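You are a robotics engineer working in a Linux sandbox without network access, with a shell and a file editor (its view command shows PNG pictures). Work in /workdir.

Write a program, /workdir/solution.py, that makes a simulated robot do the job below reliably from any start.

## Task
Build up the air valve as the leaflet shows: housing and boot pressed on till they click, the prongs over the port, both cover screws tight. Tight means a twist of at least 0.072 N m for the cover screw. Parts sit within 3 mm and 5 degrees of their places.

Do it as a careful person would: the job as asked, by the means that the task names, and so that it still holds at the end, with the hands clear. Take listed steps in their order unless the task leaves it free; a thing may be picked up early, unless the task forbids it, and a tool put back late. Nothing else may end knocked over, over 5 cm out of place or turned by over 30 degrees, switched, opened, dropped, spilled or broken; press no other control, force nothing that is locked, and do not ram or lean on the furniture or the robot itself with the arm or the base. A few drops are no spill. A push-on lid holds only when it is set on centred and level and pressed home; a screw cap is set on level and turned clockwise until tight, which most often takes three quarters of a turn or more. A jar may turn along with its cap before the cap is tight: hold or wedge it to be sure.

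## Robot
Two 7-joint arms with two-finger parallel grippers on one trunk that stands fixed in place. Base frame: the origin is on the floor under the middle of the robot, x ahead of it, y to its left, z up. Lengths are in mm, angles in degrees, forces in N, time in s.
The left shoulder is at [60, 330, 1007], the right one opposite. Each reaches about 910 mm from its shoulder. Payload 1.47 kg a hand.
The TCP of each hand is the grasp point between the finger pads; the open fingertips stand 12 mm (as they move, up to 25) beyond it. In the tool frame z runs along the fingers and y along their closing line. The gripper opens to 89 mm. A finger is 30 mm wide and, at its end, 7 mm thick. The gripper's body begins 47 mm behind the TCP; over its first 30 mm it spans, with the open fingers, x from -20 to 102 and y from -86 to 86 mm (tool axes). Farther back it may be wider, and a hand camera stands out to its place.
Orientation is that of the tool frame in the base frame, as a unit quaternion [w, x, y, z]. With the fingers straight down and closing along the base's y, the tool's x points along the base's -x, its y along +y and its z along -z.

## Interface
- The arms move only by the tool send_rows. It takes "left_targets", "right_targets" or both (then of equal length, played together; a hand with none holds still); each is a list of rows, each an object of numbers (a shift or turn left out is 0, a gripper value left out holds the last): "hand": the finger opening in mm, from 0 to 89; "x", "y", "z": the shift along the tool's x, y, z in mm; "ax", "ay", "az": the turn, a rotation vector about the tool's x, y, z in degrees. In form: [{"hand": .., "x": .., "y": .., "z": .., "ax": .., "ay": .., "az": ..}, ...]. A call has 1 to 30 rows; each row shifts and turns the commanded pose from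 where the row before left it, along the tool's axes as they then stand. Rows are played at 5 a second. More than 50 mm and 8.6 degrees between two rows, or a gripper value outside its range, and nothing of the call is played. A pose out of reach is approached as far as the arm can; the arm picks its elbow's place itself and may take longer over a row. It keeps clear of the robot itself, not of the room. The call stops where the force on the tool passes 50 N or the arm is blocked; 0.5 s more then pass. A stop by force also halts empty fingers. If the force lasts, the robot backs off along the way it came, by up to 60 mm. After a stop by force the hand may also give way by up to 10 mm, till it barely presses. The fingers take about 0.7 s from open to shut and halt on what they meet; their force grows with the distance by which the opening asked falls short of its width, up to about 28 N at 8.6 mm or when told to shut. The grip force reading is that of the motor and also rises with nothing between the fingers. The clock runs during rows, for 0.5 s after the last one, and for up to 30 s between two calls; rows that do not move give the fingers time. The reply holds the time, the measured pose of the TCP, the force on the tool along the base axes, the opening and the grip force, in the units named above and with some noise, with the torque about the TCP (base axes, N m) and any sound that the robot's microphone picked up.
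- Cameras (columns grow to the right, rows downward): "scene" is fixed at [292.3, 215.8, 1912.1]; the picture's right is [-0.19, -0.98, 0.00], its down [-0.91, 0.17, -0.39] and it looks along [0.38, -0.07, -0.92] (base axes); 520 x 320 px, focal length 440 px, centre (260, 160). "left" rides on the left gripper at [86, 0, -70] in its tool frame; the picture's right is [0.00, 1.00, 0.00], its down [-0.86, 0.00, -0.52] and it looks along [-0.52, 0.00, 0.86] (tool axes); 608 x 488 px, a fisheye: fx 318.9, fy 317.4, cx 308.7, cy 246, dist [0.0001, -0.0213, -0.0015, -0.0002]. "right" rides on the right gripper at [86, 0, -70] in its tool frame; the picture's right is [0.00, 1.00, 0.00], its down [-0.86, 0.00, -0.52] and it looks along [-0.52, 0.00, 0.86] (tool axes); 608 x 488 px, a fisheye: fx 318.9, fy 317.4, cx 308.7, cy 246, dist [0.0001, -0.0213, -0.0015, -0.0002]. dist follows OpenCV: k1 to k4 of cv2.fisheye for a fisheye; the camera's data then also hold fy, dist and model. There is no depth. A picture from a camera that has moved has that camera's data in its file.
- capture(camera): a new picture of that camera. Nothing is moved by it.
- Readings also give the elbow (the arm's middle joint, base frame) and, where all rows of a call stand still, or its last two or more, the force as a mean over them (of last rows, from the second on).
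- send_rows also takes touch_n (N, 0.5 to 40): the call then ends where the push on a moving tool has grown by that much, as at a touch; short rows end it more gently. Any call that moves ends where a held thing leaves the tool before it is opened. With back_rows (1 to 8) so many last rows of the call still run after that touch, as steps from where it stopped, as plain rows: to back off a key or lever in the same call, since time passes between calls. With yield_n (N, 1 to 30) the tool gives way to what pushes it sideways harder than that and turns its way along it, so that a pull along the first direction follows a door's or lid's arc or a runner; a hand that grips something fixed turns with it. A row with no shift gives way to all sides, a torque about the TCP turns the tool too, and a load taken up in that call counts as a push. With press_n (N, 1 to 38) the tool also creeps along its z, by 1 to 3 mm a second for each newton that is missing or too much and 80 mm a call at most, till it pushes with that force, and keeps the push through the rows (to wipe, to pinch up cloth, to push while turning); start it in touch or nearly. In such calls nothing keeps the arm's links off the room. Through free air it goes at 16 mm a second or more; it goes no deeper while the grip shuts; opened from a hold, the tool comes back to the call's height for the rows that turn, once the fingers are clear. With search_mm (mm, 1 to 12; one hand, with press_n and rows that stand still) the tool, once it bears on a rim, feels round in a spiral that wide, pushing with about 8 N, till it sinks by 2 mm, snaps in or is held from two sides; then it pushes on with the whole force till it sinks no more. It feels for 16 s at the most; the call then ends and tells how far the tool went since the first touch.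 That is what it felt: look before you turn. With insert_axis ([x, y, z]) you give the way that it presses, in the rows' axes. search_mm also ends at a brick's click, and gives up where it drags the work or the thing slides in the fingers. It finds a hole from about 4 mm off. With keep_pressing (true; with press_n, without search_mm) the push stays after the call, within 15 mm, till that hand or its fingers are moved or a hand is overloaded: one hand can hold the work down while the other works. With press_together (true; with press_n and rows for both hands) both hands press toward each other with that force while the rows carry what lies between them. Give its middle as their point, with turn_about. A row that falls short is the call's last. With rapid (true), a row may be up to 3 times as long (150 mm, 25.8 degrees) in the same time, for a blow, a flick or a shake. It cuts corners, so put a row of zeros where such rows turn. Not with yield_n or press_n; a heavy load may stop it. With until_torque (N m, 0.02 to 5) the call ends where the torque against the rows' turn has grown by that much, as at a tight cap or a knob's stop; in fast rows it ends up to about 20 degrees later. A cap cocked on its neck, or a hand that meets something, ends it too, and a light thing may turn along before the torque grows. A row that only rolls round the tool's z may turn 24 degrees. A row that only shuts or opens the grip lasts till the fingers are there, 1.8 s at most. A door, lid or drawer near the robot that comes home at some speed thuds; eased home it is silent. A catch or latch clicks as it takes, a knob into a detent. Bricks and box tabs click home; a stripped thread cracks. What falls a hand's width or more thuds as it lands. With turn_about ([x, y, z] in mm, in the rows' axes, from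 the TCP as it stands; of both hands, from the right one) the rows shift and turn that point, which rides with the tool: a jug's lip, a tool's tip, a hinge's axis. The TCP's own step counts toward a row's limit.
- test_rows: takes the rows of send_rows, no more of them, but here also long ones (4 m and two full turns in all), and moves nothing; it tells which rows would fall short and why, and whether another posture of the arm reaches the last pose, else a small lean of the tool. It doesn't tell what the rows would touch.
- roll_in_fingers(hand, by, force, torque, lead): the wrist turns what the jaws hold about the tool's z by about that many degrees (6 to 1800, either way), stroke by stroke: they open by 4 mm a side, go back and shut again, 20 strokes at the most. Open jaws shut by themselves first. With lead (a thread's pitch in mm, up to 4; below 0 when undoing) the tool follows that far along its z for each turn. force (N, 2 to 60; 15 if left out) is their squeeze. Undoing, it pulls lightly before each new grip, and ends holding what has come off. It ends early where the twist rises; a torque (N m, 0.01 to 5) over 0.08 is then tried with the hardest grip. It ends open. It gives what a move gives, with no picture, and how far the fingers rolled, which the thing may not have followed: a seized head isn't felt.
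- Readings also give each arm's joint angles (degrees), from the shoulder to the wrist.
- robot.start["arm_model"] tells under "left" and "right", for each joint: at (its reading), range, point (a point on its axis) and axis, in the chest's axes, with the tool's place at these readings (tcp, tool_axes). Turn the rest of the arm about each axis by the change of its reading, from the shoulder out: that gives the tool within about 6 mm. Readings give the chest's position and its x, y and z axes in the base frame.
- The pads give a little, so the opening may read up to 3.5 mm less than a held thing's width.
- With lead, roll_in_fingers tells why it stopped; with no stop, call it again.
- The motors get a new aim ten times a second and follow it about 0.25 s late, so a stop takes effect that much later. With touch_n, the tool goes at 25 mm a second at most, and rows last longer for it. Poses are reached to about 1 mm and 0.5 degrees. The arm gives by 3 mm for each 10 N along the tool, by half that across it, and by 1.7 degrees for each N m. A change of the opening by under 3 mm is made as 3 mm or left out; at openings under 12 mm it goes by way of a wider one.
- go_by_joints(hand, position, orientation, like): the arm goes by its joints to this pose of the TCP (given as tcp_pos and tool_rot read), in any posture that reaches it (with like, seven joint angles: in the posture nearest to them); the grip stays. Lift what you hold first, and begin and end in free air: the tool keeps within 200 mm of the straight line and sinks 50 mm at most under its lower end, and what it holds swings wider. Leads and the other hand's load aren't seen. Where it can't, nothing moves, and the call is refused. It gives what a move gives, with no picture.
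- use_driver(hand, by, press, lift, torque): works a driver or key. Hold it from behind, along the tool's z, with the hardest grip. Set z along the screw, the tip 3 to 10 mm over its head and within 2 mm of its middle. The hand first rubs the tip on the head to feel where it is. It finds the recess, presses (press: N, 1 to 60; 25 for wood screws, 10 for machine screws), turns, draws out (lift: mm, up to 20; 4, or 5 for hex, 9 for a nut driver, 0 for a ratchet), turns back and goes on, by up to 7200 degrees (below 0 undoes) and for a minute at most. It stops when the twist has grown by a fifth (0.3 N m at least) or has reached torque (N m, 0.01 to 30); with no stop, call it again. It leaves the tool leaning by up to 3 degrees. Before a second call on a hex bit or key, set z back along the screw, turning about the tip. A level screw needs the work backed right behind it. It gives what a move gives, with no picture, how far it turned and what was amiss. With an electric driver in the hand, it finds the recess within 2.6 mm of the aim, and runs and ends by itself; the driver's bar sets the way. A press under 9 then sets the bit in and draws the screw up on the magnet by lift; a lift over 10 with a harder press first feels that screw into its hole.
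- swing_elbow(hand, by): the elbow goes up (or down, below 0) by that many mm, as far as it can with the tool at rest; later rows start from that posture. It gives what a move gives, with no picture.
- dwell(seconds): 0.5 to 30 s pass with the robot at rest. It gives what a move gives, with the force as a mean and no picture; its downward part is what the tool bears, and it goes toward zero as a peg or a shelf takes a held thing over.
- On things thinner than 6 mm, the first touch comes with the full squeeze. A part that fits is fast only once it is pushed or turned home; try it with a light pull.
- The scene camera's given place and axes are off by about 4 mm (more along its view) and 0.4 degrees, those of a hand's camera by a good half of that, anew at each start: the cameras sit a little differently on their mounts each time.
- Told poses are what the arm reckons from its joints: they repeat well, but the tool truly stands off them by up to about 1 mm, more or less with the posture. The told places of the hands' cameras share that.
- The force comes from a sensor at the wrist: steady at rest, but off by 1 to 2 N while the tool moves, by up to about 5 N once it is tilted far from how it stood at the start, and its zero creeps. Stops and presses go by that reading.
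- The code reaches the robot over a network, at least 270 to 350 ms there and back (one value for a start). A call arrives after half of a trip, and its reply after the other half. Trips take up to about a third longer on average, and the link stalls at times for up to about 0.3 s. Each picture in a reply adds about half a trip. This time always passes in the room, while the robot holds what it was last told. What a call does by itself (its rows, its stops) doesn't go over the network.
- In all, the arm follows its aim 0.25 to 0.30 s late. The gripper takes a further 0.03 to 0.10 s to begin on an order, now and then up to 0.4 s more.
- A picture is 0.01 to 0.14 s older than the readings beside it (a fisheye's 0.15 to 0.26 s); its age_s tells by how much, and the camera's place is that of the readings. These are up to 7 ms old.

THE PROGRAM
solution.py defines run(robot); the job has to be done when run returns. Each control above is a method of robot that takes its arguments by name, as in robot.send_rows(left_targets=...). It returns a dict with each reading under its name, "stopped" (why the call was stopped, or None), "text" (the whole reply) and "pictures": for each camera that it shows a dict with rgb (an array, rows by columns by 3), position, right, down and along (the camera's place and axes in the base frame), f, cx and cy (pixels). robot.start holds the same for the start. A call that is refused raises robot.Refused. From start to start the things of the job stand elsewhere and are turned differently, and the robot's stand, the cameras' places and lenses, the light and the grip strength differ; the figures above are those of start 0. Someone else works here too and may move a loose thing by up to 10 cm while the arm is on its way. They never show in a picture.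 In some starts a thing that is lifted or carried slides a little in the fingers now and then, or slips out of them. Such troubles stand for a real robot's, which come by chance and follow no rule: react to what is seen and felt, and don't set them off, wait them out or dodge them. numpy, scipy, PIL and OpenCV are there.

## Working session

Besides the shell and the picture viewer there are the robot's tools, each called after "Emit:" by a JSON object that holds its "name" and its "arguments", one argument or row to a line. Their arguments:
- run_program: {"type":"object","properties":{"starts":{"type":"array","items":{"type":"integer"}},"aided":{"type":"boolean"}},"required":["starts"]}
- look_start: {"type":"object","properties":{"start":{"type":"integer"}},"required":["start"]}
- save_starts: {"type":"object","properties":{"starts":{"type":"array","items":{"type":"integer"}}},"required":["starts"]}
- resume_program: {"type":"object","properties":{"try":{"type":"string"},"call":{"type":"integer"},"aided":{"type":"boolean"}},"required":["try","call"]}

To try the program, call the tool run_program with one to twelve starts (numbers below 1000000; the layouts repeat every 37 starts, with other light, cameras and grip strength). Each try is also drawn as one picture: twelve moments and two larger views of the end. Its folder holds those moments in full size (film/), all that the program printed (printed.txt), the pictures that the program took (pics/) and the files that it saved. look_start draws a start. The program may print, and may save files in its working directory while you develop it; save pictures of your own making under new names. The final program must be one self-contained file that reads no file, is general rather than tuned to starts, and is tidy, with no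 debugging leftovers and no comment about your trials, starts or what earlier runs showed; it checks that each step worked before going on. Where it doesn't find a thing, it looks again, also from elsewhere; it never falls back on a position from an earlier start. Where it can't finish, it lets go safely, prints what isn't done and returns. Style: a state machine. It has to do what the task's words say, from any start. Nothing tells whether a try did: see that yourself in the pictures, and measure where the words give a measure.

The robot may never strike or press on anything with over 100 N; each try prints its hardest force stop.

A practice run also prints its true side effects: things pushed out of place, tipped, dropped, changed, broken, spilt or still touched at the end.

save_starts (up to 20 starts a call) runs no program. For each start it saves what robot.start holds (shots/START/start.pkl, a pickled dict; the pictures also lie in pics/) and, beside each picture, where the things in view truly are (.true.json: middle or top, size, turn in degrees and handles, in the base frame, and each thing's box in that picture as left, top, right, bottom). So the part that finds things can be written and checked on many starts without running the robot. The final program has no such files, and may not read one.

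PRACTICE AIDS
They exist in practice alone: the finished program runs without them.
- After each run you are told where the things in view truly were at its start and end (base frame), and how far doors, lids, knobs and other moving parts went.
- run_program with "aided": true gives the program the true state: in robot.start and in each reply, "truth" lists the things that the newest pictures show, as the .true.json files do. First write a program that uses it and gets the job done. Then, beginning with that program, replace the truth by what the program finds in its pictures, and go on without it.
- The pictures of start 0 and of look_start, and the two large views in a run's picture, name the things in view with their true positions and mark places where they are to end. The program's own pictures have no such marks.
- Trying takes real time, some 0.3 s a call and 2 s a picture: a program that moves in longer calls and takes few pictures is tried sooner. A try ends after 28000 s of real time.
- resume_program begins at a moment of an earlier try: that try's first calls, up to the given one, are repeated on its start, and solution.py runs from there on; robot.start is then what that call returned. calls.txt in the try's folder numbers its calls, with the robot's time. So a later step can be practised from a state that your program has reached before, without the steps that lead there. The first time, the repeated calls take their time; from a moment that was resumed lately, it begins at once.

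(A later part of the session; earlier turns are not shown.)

```bash
cd /workdir; cat src/e_bench.py src/f_search.py
```

```text
# ----------------------------------------------------------------------------------- the bench

BENCH = (-186, 180, -520, 520)      # where loose things are looked for, in the board's frame
LEAFLET_FOOT, LEAFLET_SLOPE = 175, 2.0


def disc(radius):
    return cv2.getStructuringElement(cv2.MORPH_ELLIPSE, (2 * radius + 1,) * 2)


class Relief:
    """A height map in cells of 1 mm: the table, the leaflet behind it, and things on it."""

    def __init__(self, board, clouds):
        self.board, self.origin = board, np.round(board[:2, 3]) - [400, 700]
        self.z = np.full((800, 1400), TABLE_TOP, np.float32)
        for cloud in clouds:
            np.maximum.at(self.z, self.cells(cloud), cloud[:, 2].astype(np.float32))
        self.z = cv2.morphologyEx(self.z, cv2.MORPH_CLOSE, np.ones((3, 3), np.uint8))
        self.behind = np.arange(-400.0, 400.0, dtype=np.float32)[:, None] - LEAFLET_FOOT
        self.padded = {0: self.z}

    def cells(self, points):
        return tuple(np.clip(points[..., i] - self.origin[i] + 0.5, 0, size - 1).astype(int)
                     for i, size in enumerate(self.z.shape))

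    def height(self, points, margin=0):
        """The greatest height within the margin of each point; with a negative one, the least."""
        if margin not in self.padded:
            leaflet = TABLE_TOP + np.minimum(LEAFLET_SLOPE * (self.behind + 2 * margin), 270)
            spread = cv2.dilate if margin > 0 else cv2.erode
            self.padded[margin] = np.maximum(spread(self.z, disc(abs(margin))), leaflet)
        return self.padded[margin][self.cells(points)]

    def clearance(self, places, points, margin):
        """How far the points, carried to each of the poses, stay above everything."""
        world = points @ places[..., :3, :3].swapaxes(-1, -2) + places[..., None, :3, 3]
        return (world[..., 2] - self.height(world, margin)).min(-1)

    def hides(self, points, eye):
        rays = points[:, None] + unit(eye - points)[:, None] * np.r_[2:30:2, 30:170:5][:, None]
        return (self.height(rays) > rays[..., 2] + 1.5).any(1)

    def free_spots(self, radius, count):
        """Level places of the bench with the most room round them, near the robot if possible."""
        level = np.zeros(self.z.shape, np.uint8)
        spots = apply(self.board, lattice(np.arange(BENCH[0] - 30, 70), np.arange(-400, 400), [0]))
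        level[self.cells(spots)] = 1
        level[cv2.morphologyEx(self.z, cv2.MORPH_GRADIENT, disc(1)) > 1.5] = 0
        spots = apply(self.board, lattice(span(BENCH[0] + 32, 40, 6), span(-330, 330, 6), [0]))
        room = cv2.distanceTransform(level, cv2.DIST_L2, 5)[self.cells(spots)]
        spots[:, 2] = self.height(spots)
        worth = (np.minimum(room, radius + 25) - 0.1 * (self.height(spots, 60) - TABLE_TOP)
                 - 0.04 * np.hypot(np.maximum(abs(spots[:, 0] - 520) - 40, 0), 0.4 * spots[:, 1]))
        worth[(room < radius) | (spots[:, 2] > BOARD_TOP + 1.5)] = -np.inf
        chosen = []
        while len(chosen) < count and np.isfinite(worth.max()):
            chosen.append(spots[worth.argmax()])
            worth[np.linalg.norm(spots - chosen[-1], axis=1) < 90] = -np.inf
        return chosen

# ---------------------------------------------------------------------------- finding the parts

# Mean and spread of (log red/green, log blue/green, log brightness), relative to the table.
COLOURS = {"table": ((0, 0, 0), (0.025, 0.035, 0.5)),
           "board": ((0.03, -0.09, 0.25), (0.03, 0.06, 0.5)),
           "steel": ((-0.095, 0.135, 0.45), (0.035, 0.045, 0.5)),
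           "rubber": ((-0.1, 0.15, -0.5), (0.035, 0.05, 0.4)),
           "brown": ((0.02, 0.14, -0.6), (0.06, 0.05, 0.4)),
           "brass": ((0.08, -0.49, 0.1), (0.06, 0.12, 0.6)),
           "red": ((0.55, 0.02, -0.2), (0.17, 0.08, 0.7)),
           "green": ((-0.42, -0.07, -0.4), (0.13, 0.08, 0.7)),
           "blue": ((-0.5, 0.5, -0.3), (0.15, 0.15, 0.7))}
GREYS = {"steel", "rubber", "brown"}        # light and shade turn these into one another


def classify(view, board):
    """Gives the view, for every colour, the chance that each pixel has it."""
    red, green, blue = np.moveaxis(np.log(view.image + 2), 2, 0)
    features = np.dstack([red - green, blue - green, (red + green + blue) / 3])
    wood = lattice(span(*BENCH[:2], 9), span(*BENCH[2:], 9), [-6])
    on_board = (abs(wood[:, :2]) < [105, 360]).all(1)
    pixels = view.project(apply(board, wood))
    samples = view.sample(features, pixels[None])[0] - np.outer(on_board, COLOURS["board"][0])
    shown = view.shows(pixels)
    samples = samples[shown] if shown.any() else samples
    miss = np.linalg.norm((samples - np.median(samples, axis=0))[:, :2], axis=1)
    features -= np.median(samples[miss <= np.percentile(miss, 65)], axis=0)
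    likelihood = {}
    for name, (mean, spread) in COLOURS.items():
        distance = np.square((features - np.float32(mean)) / np.float32(spread)).sum(2)
        likelihood[name] = (1 + distance / 6) ** -4.5 / float(np.prod(spread))
    total = sum(likelihood.values())
    view.colours = {name: value / total for name, value in likelihood.items()}
    view.yellowness = -features[..., 1] * (view.colours["table"] + view.colours["board"])
    border = apply(board, at_height(walk(rectangle(*BENCH), 10)[0], TABLE_TOP - BOARD_TOP))
    view.bench = cv2.fillPoly(np.zeros_like(view.open),
                              [np.round(view.project(border)).astype(np.int32)], 1) * view.open
    return view


def on_plane(view, image, xs, ys, z):
    """The image laid on a level plane, and how much each cell of that counts."""
    points = lattice(xs, ys, [z]).reshape(len(xs), len(ys), 3)
    pixels, sight = view.project(points), view.camera[:3, 3] - points
    weight = 1e4 * sight[..., 2] ** 2 / np.sum(sight ** 2, -1) ** 2
    return view.sample(image, pixels), (weight * view.shows(pixels)).astype(np.float32)


def mosaic(views, images, xs, ys, z):
    """The mean of the images on a level plane."""
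    values, weights = np.array([on_plane(*pair, xs, ys, z) for pair in zip(views, images)]).swapaxes(0, 1)
    return (values * weights).sum(0) / (weights.sum(0) + 1e-3)


def find_board(views):
    """The rough pose of the board, from its colour and the blue plate in its middle."""
    xs, ys = np.arange(300, 950, 4.0), np.arange(-650, 650, 4.0)
    wood = mosaic(views, [view.yellowness for view in views], xs, ys, BOARD_TOP) / 0.09
    plate = mosaic(views, [view.colours["blue"] for view in views], xs, ys, BOARD_TOP)
    cells = lattice(np.arange(-200, 201, 4.0), np.arange(-420, 421, 4.0), [0])
    best = (-np.inf, None)
    for yaw in range(-24, 25, 2):
        x, y, _ = abs(cells @ turn(yaw * UP)).T.reshape(3, 101, 211)
        rim = np.maximum(x - 105, y - 360)
        outline = np.where(abs(rim) < 25, -np.clip(rim / 4, -1, 1), 0).astype(np.float32)
        middle = ((x < 52) & (y < 72)).astype(np.float32)
        outline[outline < 0] *= outline[outline > 0].sum() / -outline[outline < 0].sum()
        score = (cv2.filter2D(wood, -1, outline, borderType=cv2.BORDER_CONSTANT)
                 + cv2.filter2D(plate, -1, middle, borderType=cv2.BORDER_CONSTANT))
        i, j = np.unravel_index(score.argmax(), score.shape)
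        if score[i, j] > best[0]:
            best = (score[i, j], pose([xs[i], ys[j], BOARD_TOP], turn(yaw * UP)))
    return best[1]


def cover_up(view, mask, cloud):
    """Clears the pixels of the mask that the cloud of points covers."""
    column, row = np.round(view.project(cloud)).astype(int).T
    inside = (column >= 0) & (column < mask.shape[1]) & (row >= 0) & (row < mask.shape[0])
    covered = np.zeros(mask.shape, np.uint8)
    covered[row[inside], column[inside]] = 1
    scale = view.focal[0] / np.linalg.norm(cloud.mean(0) - view.camera[:3, 3])
    mask[cv2.dilate(covered, disc(int(np.ceil(1.6 * scale)))) > 0] = 0


def stances(shape, tilts, yaws, step=None):
    """Poses of a shape with its centre over the origin and its lowest point at height 0."""
    found = []
    for tilt, yaw in itertools.product(tilts, yaws):
        apart = 360 if tilt % 180 == 0 else step or (15 if 60 < tilt < 100 else 30)
        for direction in range(0, 360, apart):
            rotation = turn(tilt * heading(direction)) @ turn(yaw * UP)
            x, y, _ = rotation @ shape.centre
            found.append(pose([-x, -y, -(shape.skin @ rotation[2]).min()], rotation))
    return found


@dataclass
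class Sighting:
    place: np.ndarray
    fill: float                 # how much of the part's colour is in its silhouette; 1 is usual
    sharpness: float = 0.0      # how well its edges show; 1 is usual
    unsupported: float = 0.0    # how far it would hang in the air or sink into the bench

    @property
    def merit(self):
        return (min(self.fill, 1.5) + 2 * min(self.sharpness, 1.5)
                - 0.2 * np.clip(self.unsupported - 1, 0, 5))


class Finder:
    """Looks for a part in some views, leaving out what is known to be something else."""

    def __init__(self, part, views, relief, clouds):
        self.part, self.shape, self.views, self.relief = part, part.shape, views, relief
        self.cell = max(0.7, self.shape.radius / 24)
        self.half = int((1.6 * self.shape.radius + 12) / self.cell)
        self.skin = self.shape.skin[::1 + len(self.shape.skin) // 5000]
        self.masks = [view.bench.copy() for view in views]
        for view, mask in zip(views, self.masks):
            for cloud in clouds:
                cover_up(view, mask, cloud)
        colours = set(part.colours) | (GREYS if GREYS & set(part.colours) else set())
        self.evidence = [mask * (sum(view.colours[name] for name in colours)
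                                 / np.float32(0.5 * part.solidity) - 1)
                         for view, mask in zip(views, self.masks)]

    def spots(self, xs, ys, count):
        """The places where most of the part's colours are gathered."""
        z = BOARD_TOP + min(self.shape.height / 2, 28) - 6
        size, share = 0.6 * min(self.shape.radius, 45), 1.0
        for name in self.part.colours:
            images = [view.colours[name] * mask for view, mask in zip(self.views, self.masks)]
            share *= cv2.GaussianBlur(mosaic(self.views, images, xs, ys, z), (0, 0),
                                      size / (xs[1] - xs[0])) ** (1 / len(self.part.colours))
        peaks = np.argwhere((share == ndimage.maximum_filter(share, 3)) & (share > 0.03))
        spots = []
        for i, j in sorted(peaks, key=lambda cell: -share[tuple(cell)]):
            spot = np.array([xs[i], ys[j], z])
            if all(np.linalg.norm((spot - other)[:2]) > max(10, size)
                   for other in spots + self.part.ruled_out):
                spots.append(spot)
        return spots[:count]

    def best_views(self, point, count=4):
        """The indices of the views that show this place best."""
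        near = point + np.vstack([np.eye(3), -np.eye(3)]) * min(self.shape.radius, 30)
        worth = []
        for view in self.views:
            sight = view.camera[:3, 3] - point
            worth.append(view.unhidden(near + 8 * UP, [(self.relief, np.eye(4))]).mean() ** 2
                         * sight[2] ** 2 / (sight @ sight) ** 2)
        return [i for i in np.argsort(worth)[::-1][:count] if worth[i] > 0.08 * max(worth)]

    def patches(self, spot, slide):
        """For each good view: the eye's offset, the evidence round the spot, and its weight."""
        steps = np.arange(-self.half - slide, self.half + slide + 1) * self.cell
        for i in self.best_views(spot):
            evidence, weight = on_plane(self.views[i], self.evidence[i], spot[0] + steps,
                                        spot[1] + steps, spot[2])
            yield self.views[i].camera[:3, 3] - spot, evidence * weight, weight.mean()

    def silhouette(self, place, spot, eye):
        points = apply(place, self.skin) - spot
        shadow = eye[:2] + (points[:, :2] - eye[:2]) * eye[2] / (eye[2] - points[:, 2:])
        cells = np.clip(shadow / self.cell + self.half + 0.5, 0, 2 * self.half).astype(int)
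        image = np.zeros((2 * self.half + 1,) * 2, np.float32)
        image[cells[:, 0], cells[:, 1]] = 1
        size = 2 * int(0.65 * self.shape.step / self.cell + 1) + 1
        return cv2.morphologyEx(image, cv2.MORPH_CLOSE, np.ones((size, size), np.uint8))

    def match(self, spot, poses, reach):
        """Shifts each pose by up to `reach`, to where its silhouette holds most of the colour."""
        slide = int(reach / self.cell)
        scores, usual = np.zeros((len(poses), 2 * slide + 1, 2 * slide + 1)), 1e-9
        for eye, evidence, weight in self.patches(spot, slide):
            silhouettes = [self.silhouette(place, spot, eye) for place in poses]
            scores += [cv2.matchTemplate(evidence, s, cv2.TM_CCORR) for s in silhouettes]
            usual += np.sum(silhouettes) / len(poses) * weight
        found = []
        for score, place in zip(scores, poses):
            i, j = np.unravel_index(score.argmax(), score.shape)
            shift = self.cell * np.array([i - slide, j - slide, 0])
            found.append(Sighting(shifted(place, shift), score[i, j] / usual))
        return sorted(found, key=lambda sighting: -sighting.fill)

    def fill(self, place):
        """The colour inside the silhouette, less the same colour just outside of it."""
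        spot, total, usual = apply(place, self.shape.centre), 0.0, 1e-9
        for eye, evidence, weight in self.patches(spot, 0):
            inside = self.silhouette(place, spot, eye)
            near, far = (cv2.dilate(inside, disc(int(r / self.cell + 1))) for r in (1.5, 5))
            total += np.sum(evidence * inside - np.maximum(evidence, 0) * (far - near))
            usual += inside.sum() * weight
        return total / usual

    def refine(self, place, doubt=(4, 4, 1, 12, 12, 12)):
        """Fits the edges from this guess."""
        views = [self.views[i] for i in self.best_views(apply(place, self.shape.centre))]
        if not views:
            return Sighting(place, 0.0)
        place, support = fit(self.shape, place, views, doubt, [(self.relief, np.eye(4))],
                             BLURS[2:])
        sharpness = support.sum() / (len(support) + 10) / self.part.sharpness
        above, below = (self.relief.clearance(place, self.skin, margin) for margin in (2, -2))
        return Sighting(place, self.fill(place), sharpness, max(above, -below))

    def settle(self, sighting):
        """The part at rest on a level surface, if the pictures agree with that."""
        place, centre = sighting.place, apply(sighting.place, self.shape.centre)
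        rest = min((*self.part.rests.values(), 0, 180), key=lambda tilt: abs(tilt - tilt_of(place)))
        if abs(rest - tilt_of(place)) > 13:
            return sighting
        place = turned(place, unit(np.cross(UP, place[:3, 2])) * (rest - tilt_of(place)), centre)
        lowest = apply(place, self.shape.skin)[:, 2].min()
        floor = min(self.floors(centre), key=lambda z: abs(z - lowest))
        settled = self.refine(raised(place, floor - lowest), (2, 2, 0.02, 0.05, 0.05, 6))
        return settled if settled.merit > sighting.merit - 0.25 else sighting

    def floors(self, spot):
        around = spot + lattice(*[span(-1, 1, 0.1) * self.shape.radius] * 2, [0])
        ground = self.relief.height(around)
        return [z for z in (TABLE_TOP, BOARD_TOP, RAIL_TOP)
                if (abs(ground - z) < 1.5).any()] or [BOARD_TOP]

    def examine(self, spot, tries=3):
        """The best explanation of a spot as this part."""
        def ranked(at, tilts, yaws, reach):
            return self.match(at, [shifted(stance, [at[0], at[1], z]) for z in self.floors(at)
                                   for stance in stances(self.shape, tilts, yaws)], reach)

        yaws, reach = [0], 5 + 0.6 * self.shape.radius
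        if not self.shape.round:
            first = ranked(spot, [0], range(0, 360, 8), reach)[0]
            if first.fill < -0.2:
                return first
            spot = np.append(apply(first.place, self.shape.centre)[:2], spot[2])
            yaws, reach = bearing(first.place[:3, 0]) + np.array([-6, 0, 6]), 12
        sightings, guesses = ranked(spot, self.part.tilts, yaws, reach), []
        if sightings[0].fill < 0.1:
            return sightings[0]
        for tilt in self.part.tilts:
            guesses.append(next(s for s in sightings if abs(tilt_of(s.place) - tilt) < 1))
        for sighting in sightings:
            if len(guesses) < len(self.part.tilts) + tries and all(
                    angle(sighting.place[:3, 2], guess.place[:3, 2]) > 11 for guess in guesses):
                guesses.append(sighting)
        refined = [self.refine(guess.place) for guess in guesses
                   if guess is guesses[0] or guess.fill > sightings[0].fill - 0.4]
        return self.settle(max(refined, key=lambda sighting: sighting.merit))

    def search(self, xs, ys, tries=1):
        """The best sighting of the part in an area."""
        best = Sighting(None, 0.0)
        for spot in self.spots(xs, ys, 6):
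            best = max(best, self.examine(spot, tries), key=lambda sighting: sighting.merit)
            if best.fill > 0.6 and best.sharpness > 1.1:
                break
        return best
```

```bash
cd /workdir; cat src/g_plan.py; cat dev/t_plan.py
```

```text
# ------------------------------------------------------------------------------------ planning

CAMERA_PLACE = np.array([86.0, 0.0, -70.0])
CAMERA_BOX, WRIST_BOX = (0, 108, -25, 25, -110, -45), (-50, 50, -50, 50, -290, -170)
APPROACH = 30.0             # how far above a part the open fingers stop for a last look


@functools.cache
def hand_points(gap):
    """Points close together on the fingers, and far apart on the rest of the hand."""
    boxes = gripper_boxes(gap)
    return (np.vstack([box_points(box, 2.5, edges_only=True) for box in boxes[[0, 1, 4, 5]]]),
            np.vstack([box_points(np.array(box), 15)
                       for box in (*boxes[[2, 3, 6, 7, 8]], CAMERA_BOX, WRIST_BOX)]))


def crowding(relief, tools, gaps, sink):
    """How tight it is for the hand at these poses; infinite where it runs into something."""
    cost = np.zeros(len(tools))
    for kind, margin, penalty in ((0, 1, np.inf), (1, 6, np.inf), (0, 3, 1.5), (0, 6, 0.5),
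                                  (1, 16, 1.5)):
        points = np.vstack([hand_points(round(gap))[kind] for gap in gaps])
        left = np.flatnonzero(np.isfinite(cost))
        cost[left[relief.clearance(tools[left], points, margin) < 2 * kind - sink]] += penalty
    return cost


def cheapest(relief, tools, costs, gaps, sink):
    """The index and the whole cost of the best of the tool poses."""
    best, order = (None, np.inf), np.argsort(costs)
    for first in range(0, len(order), 16):
        batch = order[first:first + 16]
        batch = batch[costs[batch] < best[1]]
        if not len(batch):
            break
        total = costs[batch] + crowding(relief, tools[batch], gaps, sink)
        if total.min() < best[1]:
            best = (batch[total.argmin()], total.min())
    return best


def lifted(tools, by):
    tools = tools.copy()
    tools[..., 2, 3] += by
    return tools


def flipped(shape):
    return pose(shape.height * UP, turn([180, 0, 0]))


def spun(place, step):
    return np.array([place @ pose(rotation=turn(spin * UP)) for spin in range(0, 360, step)])


def grasps(part):
    """Every way of holding the part: the site, the tool's pose in the part's frame, a cost."""
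    for rank, site in enumerate(part.sites):
        tip = tip_length(site.width)
        if site.endwise:
            for along, side in itertools.product((0, -12, 12), (1, -1)):
                axes = np.array([[0, 0, 1], [side, 0, 0], [0, side, 0]])
                yield site, pose(part.shape.centre - axes @ [along, 0, tip - site.low], axes), rank
            continue
        if any(site.offset):
            directions = (90, 270)
        else:
            directions = [0] if part.shape.round else range(0, 360, 15)
        for (order, lean), direction, side in itertools.product(enumerate(site.leans), directions,
                                                                (1, -1)):
            if side < 0 and not lean:
                continue
            out = heading(direction)
            across = np.cross(UP, out)
            axes = turn(-side * lean * across) @ np.column_stack([out, -across, -UP])
            lead = np.interp(lean, [0, 10, 45], [-13, -6, 0])
            corner = np.append(site.offset, site.low + 3) + side * lead * out
            tool = pose(corner - axes @ [-13 * side, 0, tip - 3], axes)
            yield (site, flipped(part.shape) @ tool if site.flipped else tool,
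                   rank + 0.2 * order + 0.3 * (side < 0))


@dataclass
class Plan:
    """How a part gets from where it lies to its seat, or to a better place to take it from."""
    arm: Arm
    site: Site
    pick: np.ndarray            # the tool's pose at the grasp
    opening: float
    hold: np.ndarray            # the part's pose in the tool's frame
    cost: float
    goal: np.ndarray = None     # the part's pose when it is let go
    final: bool = False

    @property
    def target(self):
        return self.goal @ inverse(self.hold)


class Planner:
    """Chooses arm, grasp and goal for a part, against a relief of everything else."""

    def __init__(self, part, seat, relief, arms):
        self.part, self.seat, self.relief, self.arms = part, seat, relief, arms

    def picks(self, place):
        """The possible ways to take the part from a place, best first."""
        part, plans = self.part, []
        starts = spun(place, 10) if part.shape.round else place[None]
        if part.reversible:
            starts = np.vstack([starts, starts @ flipped(part.shape)])
        for (site, grasp, cost), arm in itertools.product(grasps(part), self.arms):
            tools = starts @ grasp
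            costs = np.maximum(arm.effort(tools), arm.effort(lifted(tools, 15)))
            for room, penalty in ((5, 0), (2.6, 2)):
                opening = max(site.width + 2 * room, 14)
                index, total = cheapest(self.relief, tools, costs, (site.width, opening), 1.0)
                if index is not None:
                    plans.append(Plan(arm, site, tools[index], opening, inverse(grasp),
                                      cost + total + penalty))
        return sorted(plans, key=lambda plan: plan.cost)

    def toward(self, plan, goals, rise, sink, costs=0.0):
        """The plan, completed with the best of the goals; None if the hand can take none."""
        tools = goals @ inverse(plan.hold)
        costs = costs + np.maximum(plan.arm.effort(tools), plan.arm.effort(lifted(tools, rise)))
        index, cost = cheapest(self.relief, tools, costs, (plan.site.width + 2,), sink)
        return None if index is None else replace(plan, goal=goals[index], cost=plan.cost + cost)

    def to_seat(self, plan, near=None):
        """The plan, completed with the seat; with `near`, the tool stays close to that pose."""
        goals = spun(self.seat, 5) if self.part.shape.round else self.seat[None]
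        costs = 0.0
        if near is not None:
            turns = (goals @ inverse(plan.hold))[:, :3, :3] @ near[:3, :3].T
            costs = np.degrees(Rotation.from_matrix(turns).magnitude()) / 10
        plan = self.toward(plan, goals, self.part.lead_in, self.part.leeway - 0.5, costs)
        return plan and replace(plan, final=True)

    def direct(self, picks):
        best = None
        for pick in picks:
            if best and pick.cost > best.cost:
                break
            plan = pick.site.fitting and self.to_seat(pick)
            if plan and (not best or plan.cost < best.cost):
                best = plan
        return best

    def rests(self):
        """Places to put the part down: its pose when let go, its pose at rest, and a cost."""
        shape, found = self.part.shape, []
        for rank, spot in enumerate(self.relief.free_spots(min(shape.radius, 36) + 3, 5)):
            for tilt, final_tilt in self.part.rests.items():
                yaws = [0] if shape.round else range(-165, 181, 15)
                finals = stances(shape, [final_tilt], yaws, 30)
                for i, stance in enumerate(stances(shape, [tilt], yaws, 30)):
                    place, final = shifted(stance, spot), shifted(finals[i % len(finals)], spot)
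                    cost = (0.5 * rank + abs(tilt - final_tilt) / 8 + final_tilt / 30
                            + (0 if shape.round else abs(bearing(place[:3, 0])) / 45))
                    if self.relief.clearance(place, shape.skin, 5) > -1:
                        found.append((place, final, cost))
        return sorted(found, key=lambda rest: rest[2])

    def put_down(self, picks, onward=True):
        """A plan that puts the part down; with `onward`, so that it is nearer to being fitted."""
        options = []
        for place, final, cost in self.rests():
            goals = spun(place, 10) if self.part.shape.round else place[None]
            best = None
            for pick in picks:
                if best and pick.cost > best.cost:
                    break
                plan = self.toward(pick, goals, 15, 1.0)
                if plan and (not best or plan.cost < best.cost):
                    best = plan
            if best:
                options.append((best.cost + cost, best, final))
            if len(options) >= 40:
                break
        options.sort(key=lambda option: option[0])
        for _, plan, final in options:
            if not onward or self.direct(self.picks(final)):
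                return plan
        better = [plan for _, plan, final in options
                  if tilt_of(final) < tilt_of(self.part.place) - 30]
        return better[0] if better else None

    def plan(self, dearest=11.0):
        """A plan straight to the seat or, where that is awkward, one by way of a free spot."""
        picks = self.picks(self.part.place)
        direct = self.direct(picks)
        if direct and direct.cost < dearest:
            return direct
        relay = self.put_down(picks)
        return relay if relay and (not direct or relay.cost < direct.cost - 4) else direct


def lookouts(arm, relief, points, count):
    """Tool poses from which the arm's camera sees the points well, from different sides."""
    centre = points.mean(0)
    outward, tools, costs = arm.outward(centre), [], []
    for distance, lean, twist in itertools.product((75, 105, 135, 175), (0, 10, 20, 30, 40),
                                                   range(-120, 121, 20)):
        along = turn(lean * np.cross(outward, UP)) @ -UP
        tools.append(pose(centre - distance * along,
                          tool_rotation(along, bearing(outward) + twist)))
        costs.append(distance / 40)
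    tools = np.array(tools)
    costs = costs + arm.effort(tools)
    fingers, rest = hand_points(round(OPEN))
    costs[relief.clearance(tools, np.vstack([fingers[::3], rest]), 16) < 12] = np.inf
    eyes = tools[:, :3, :3] @ CAMERA_PLACE + tools[:, :3, 3]
    for i in np.flatnonzero(np.isfinite(costs)):
        costs[i] += 6 * relief.hides(points, eyes[i]).mean()
    sights, chosen = unit(eyes - centre), []
    while len(chosen) < count and np.isfinite(costs.min()):
        best = costs.argmin()
        chosen.append(tools[best])
        costs += 4 * np.clip(1 - angles(sights, sights[best]) / 42, 0, 1)
        costs += abs(twist_of(tools) - twist_of(tools[best])) / 200
    return chosen


def route(arm, relief, goal, load):
    """Poses that lead the hand, with the points of its load, to the goal over all obstacles."""
    fingers, rest = hand_points(round(arm.gap))
    points = np.vstack([fingers[::2], rest, load])
    ends = np.array([arm.aim, goal])
    needed = min(14, relief.clearance(ends, points, 10).min() - 0.5)
    for height in np.arange(ends[:, 2, 3].min(), 1110, 25):
        stops = [arm.leaned(raised(end, height - end[2, 3]), 1.0)
                 for end in ends if end[2, 3] < height] + [goal]
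        if relief.clearance(np.array(arm.way(stops, 14)), points, 10).min() >= needed:
            break
    return stops
exec(open('/workdir/dev/lib.py').read())
import json
class FR:
    start=pickle.load(open('shots/0/start.pkl','rb'))
ARMS=[Arm(FR,'left'),Arm(FR,'right')]
def layout(s,rng):
    d={}
    for c in ['scene','left','right']:
        for t in json.load(open(f'shots/{s}/pics/000_{c}.true.json'))['things']: d[(t['name'],tuple(t['centre']))]=t
    T=list(d.values());g=[t for t in T if t['name']=='fibre gasket'][0];B=np.append(np.array(g['centre'][:2])+[55,-315],752.)
    board=pose(B);valve=board@FLANGE_ON_BOARD;fixed=[apply(board,BOARD.skin),apply(valve,BODY.skin)];r0=Relief(board,fixed)
    parts=parts_in_order();used=[]
    for p in parts:
        ts=[t for t in T if t['name']==p.name and not any(t is u for u in used)]
        if not ts: t=dict(centre=B+[-140,rng.uniform(-250,0),-9],tilt=80,yaw=0)
        else: t=ts[0];used.append(t)
        G=[]
        tilt=80.7 if p.shape is SCREW and abs(t['tilt']-80)<3 else t['tilt']
        for h in([0] if tilt%180==0 else rng.permutation(np.arange(0,360,10))):
            if tilt==90 and abs(wrap(2*(h-t['yaw']-90)))>10: continue
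            R=turn(heading(h)*tilt)@turn(UP*(t['yaw']+90)*(not p.shape.round));g=pose(np.array(t['centre'])-R@p.shape.centre,R)
            if tilt in(0,80.7,90,180):
                lo=apply(g,p.shape.skin)[:,2].min();g=raised(g,min((740,752,760),key=lambda z:abs(z-lo))-lo)
            G.append(g)
        p.place=min(G,key=lambda g:round(abs(r0.clearance(g,p.shape.skin,0))/1.5))
    fixed.append(apply(pose(B+[-75,-327,2.5],turn([-86,0,0])),DRIVER.skin))
    return board,valve,fixed,parts
if __name__=='__main__':
  for s in [int(a) for a in sys.argv[1:]]:
    board,valve,fixed,parts=layout(s,np.random.default_rng(s));o=f'{s} B{board[:2,3]} '
    for p in parts:
        seat=valve@pose(p.seat);relief=Relief(board,fixed+[q.cloud for q in parts if q is not p]);t0=time.time();o+=f"\n   {p.name:14s} t{tilt_of(p.place):.0f} {p.place[:2,3]-board[:2,3]}"
        for i in range(4):
            pl=Planner(p,seat,relief,ARMS).plan()
            if not pl: o+=' NONE';break
            o+=f" {'seat' if pl.final else 'RELAY'}({pl.arm.name[0]} s{p.sites.index(pl.site)} tau{angle(pl.hold[:3,2],-UP):.0f} pt{angle(pl.pick[:3,2],-UP):.0f} tw{twist_of(pl.pick):.0f}>{twist_of(pl.target):.0f} o{pl.opening-pl.site.width:.0f} c{pl.cost:.1f}"+(')' if pl.final else f" ->t{tilt_of(pl.goal):.0f} {pl.goal[:2,3]-board[:2,3]})")
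            if pl.final: break
            tl=tilt_of(pl.goal);ft=p.rests[min(p.rests,key=lambda r:abs(r-tl))];c=apply(pl.goal,p.shape.centre);lo=apply(pl.goal,p.shape.skin)[:,2].min()
            g=turned(pl.goal,unit(np.cross(UP,pl.goal[:3,2]))*(ft-tl),c);p.place=raised(g,lo-apply(g,p.shape.skin)[:,2].min())
        o+=f' {time.time()-t0:.1f}s';p.place=seat
    print(o,flush=True)
```

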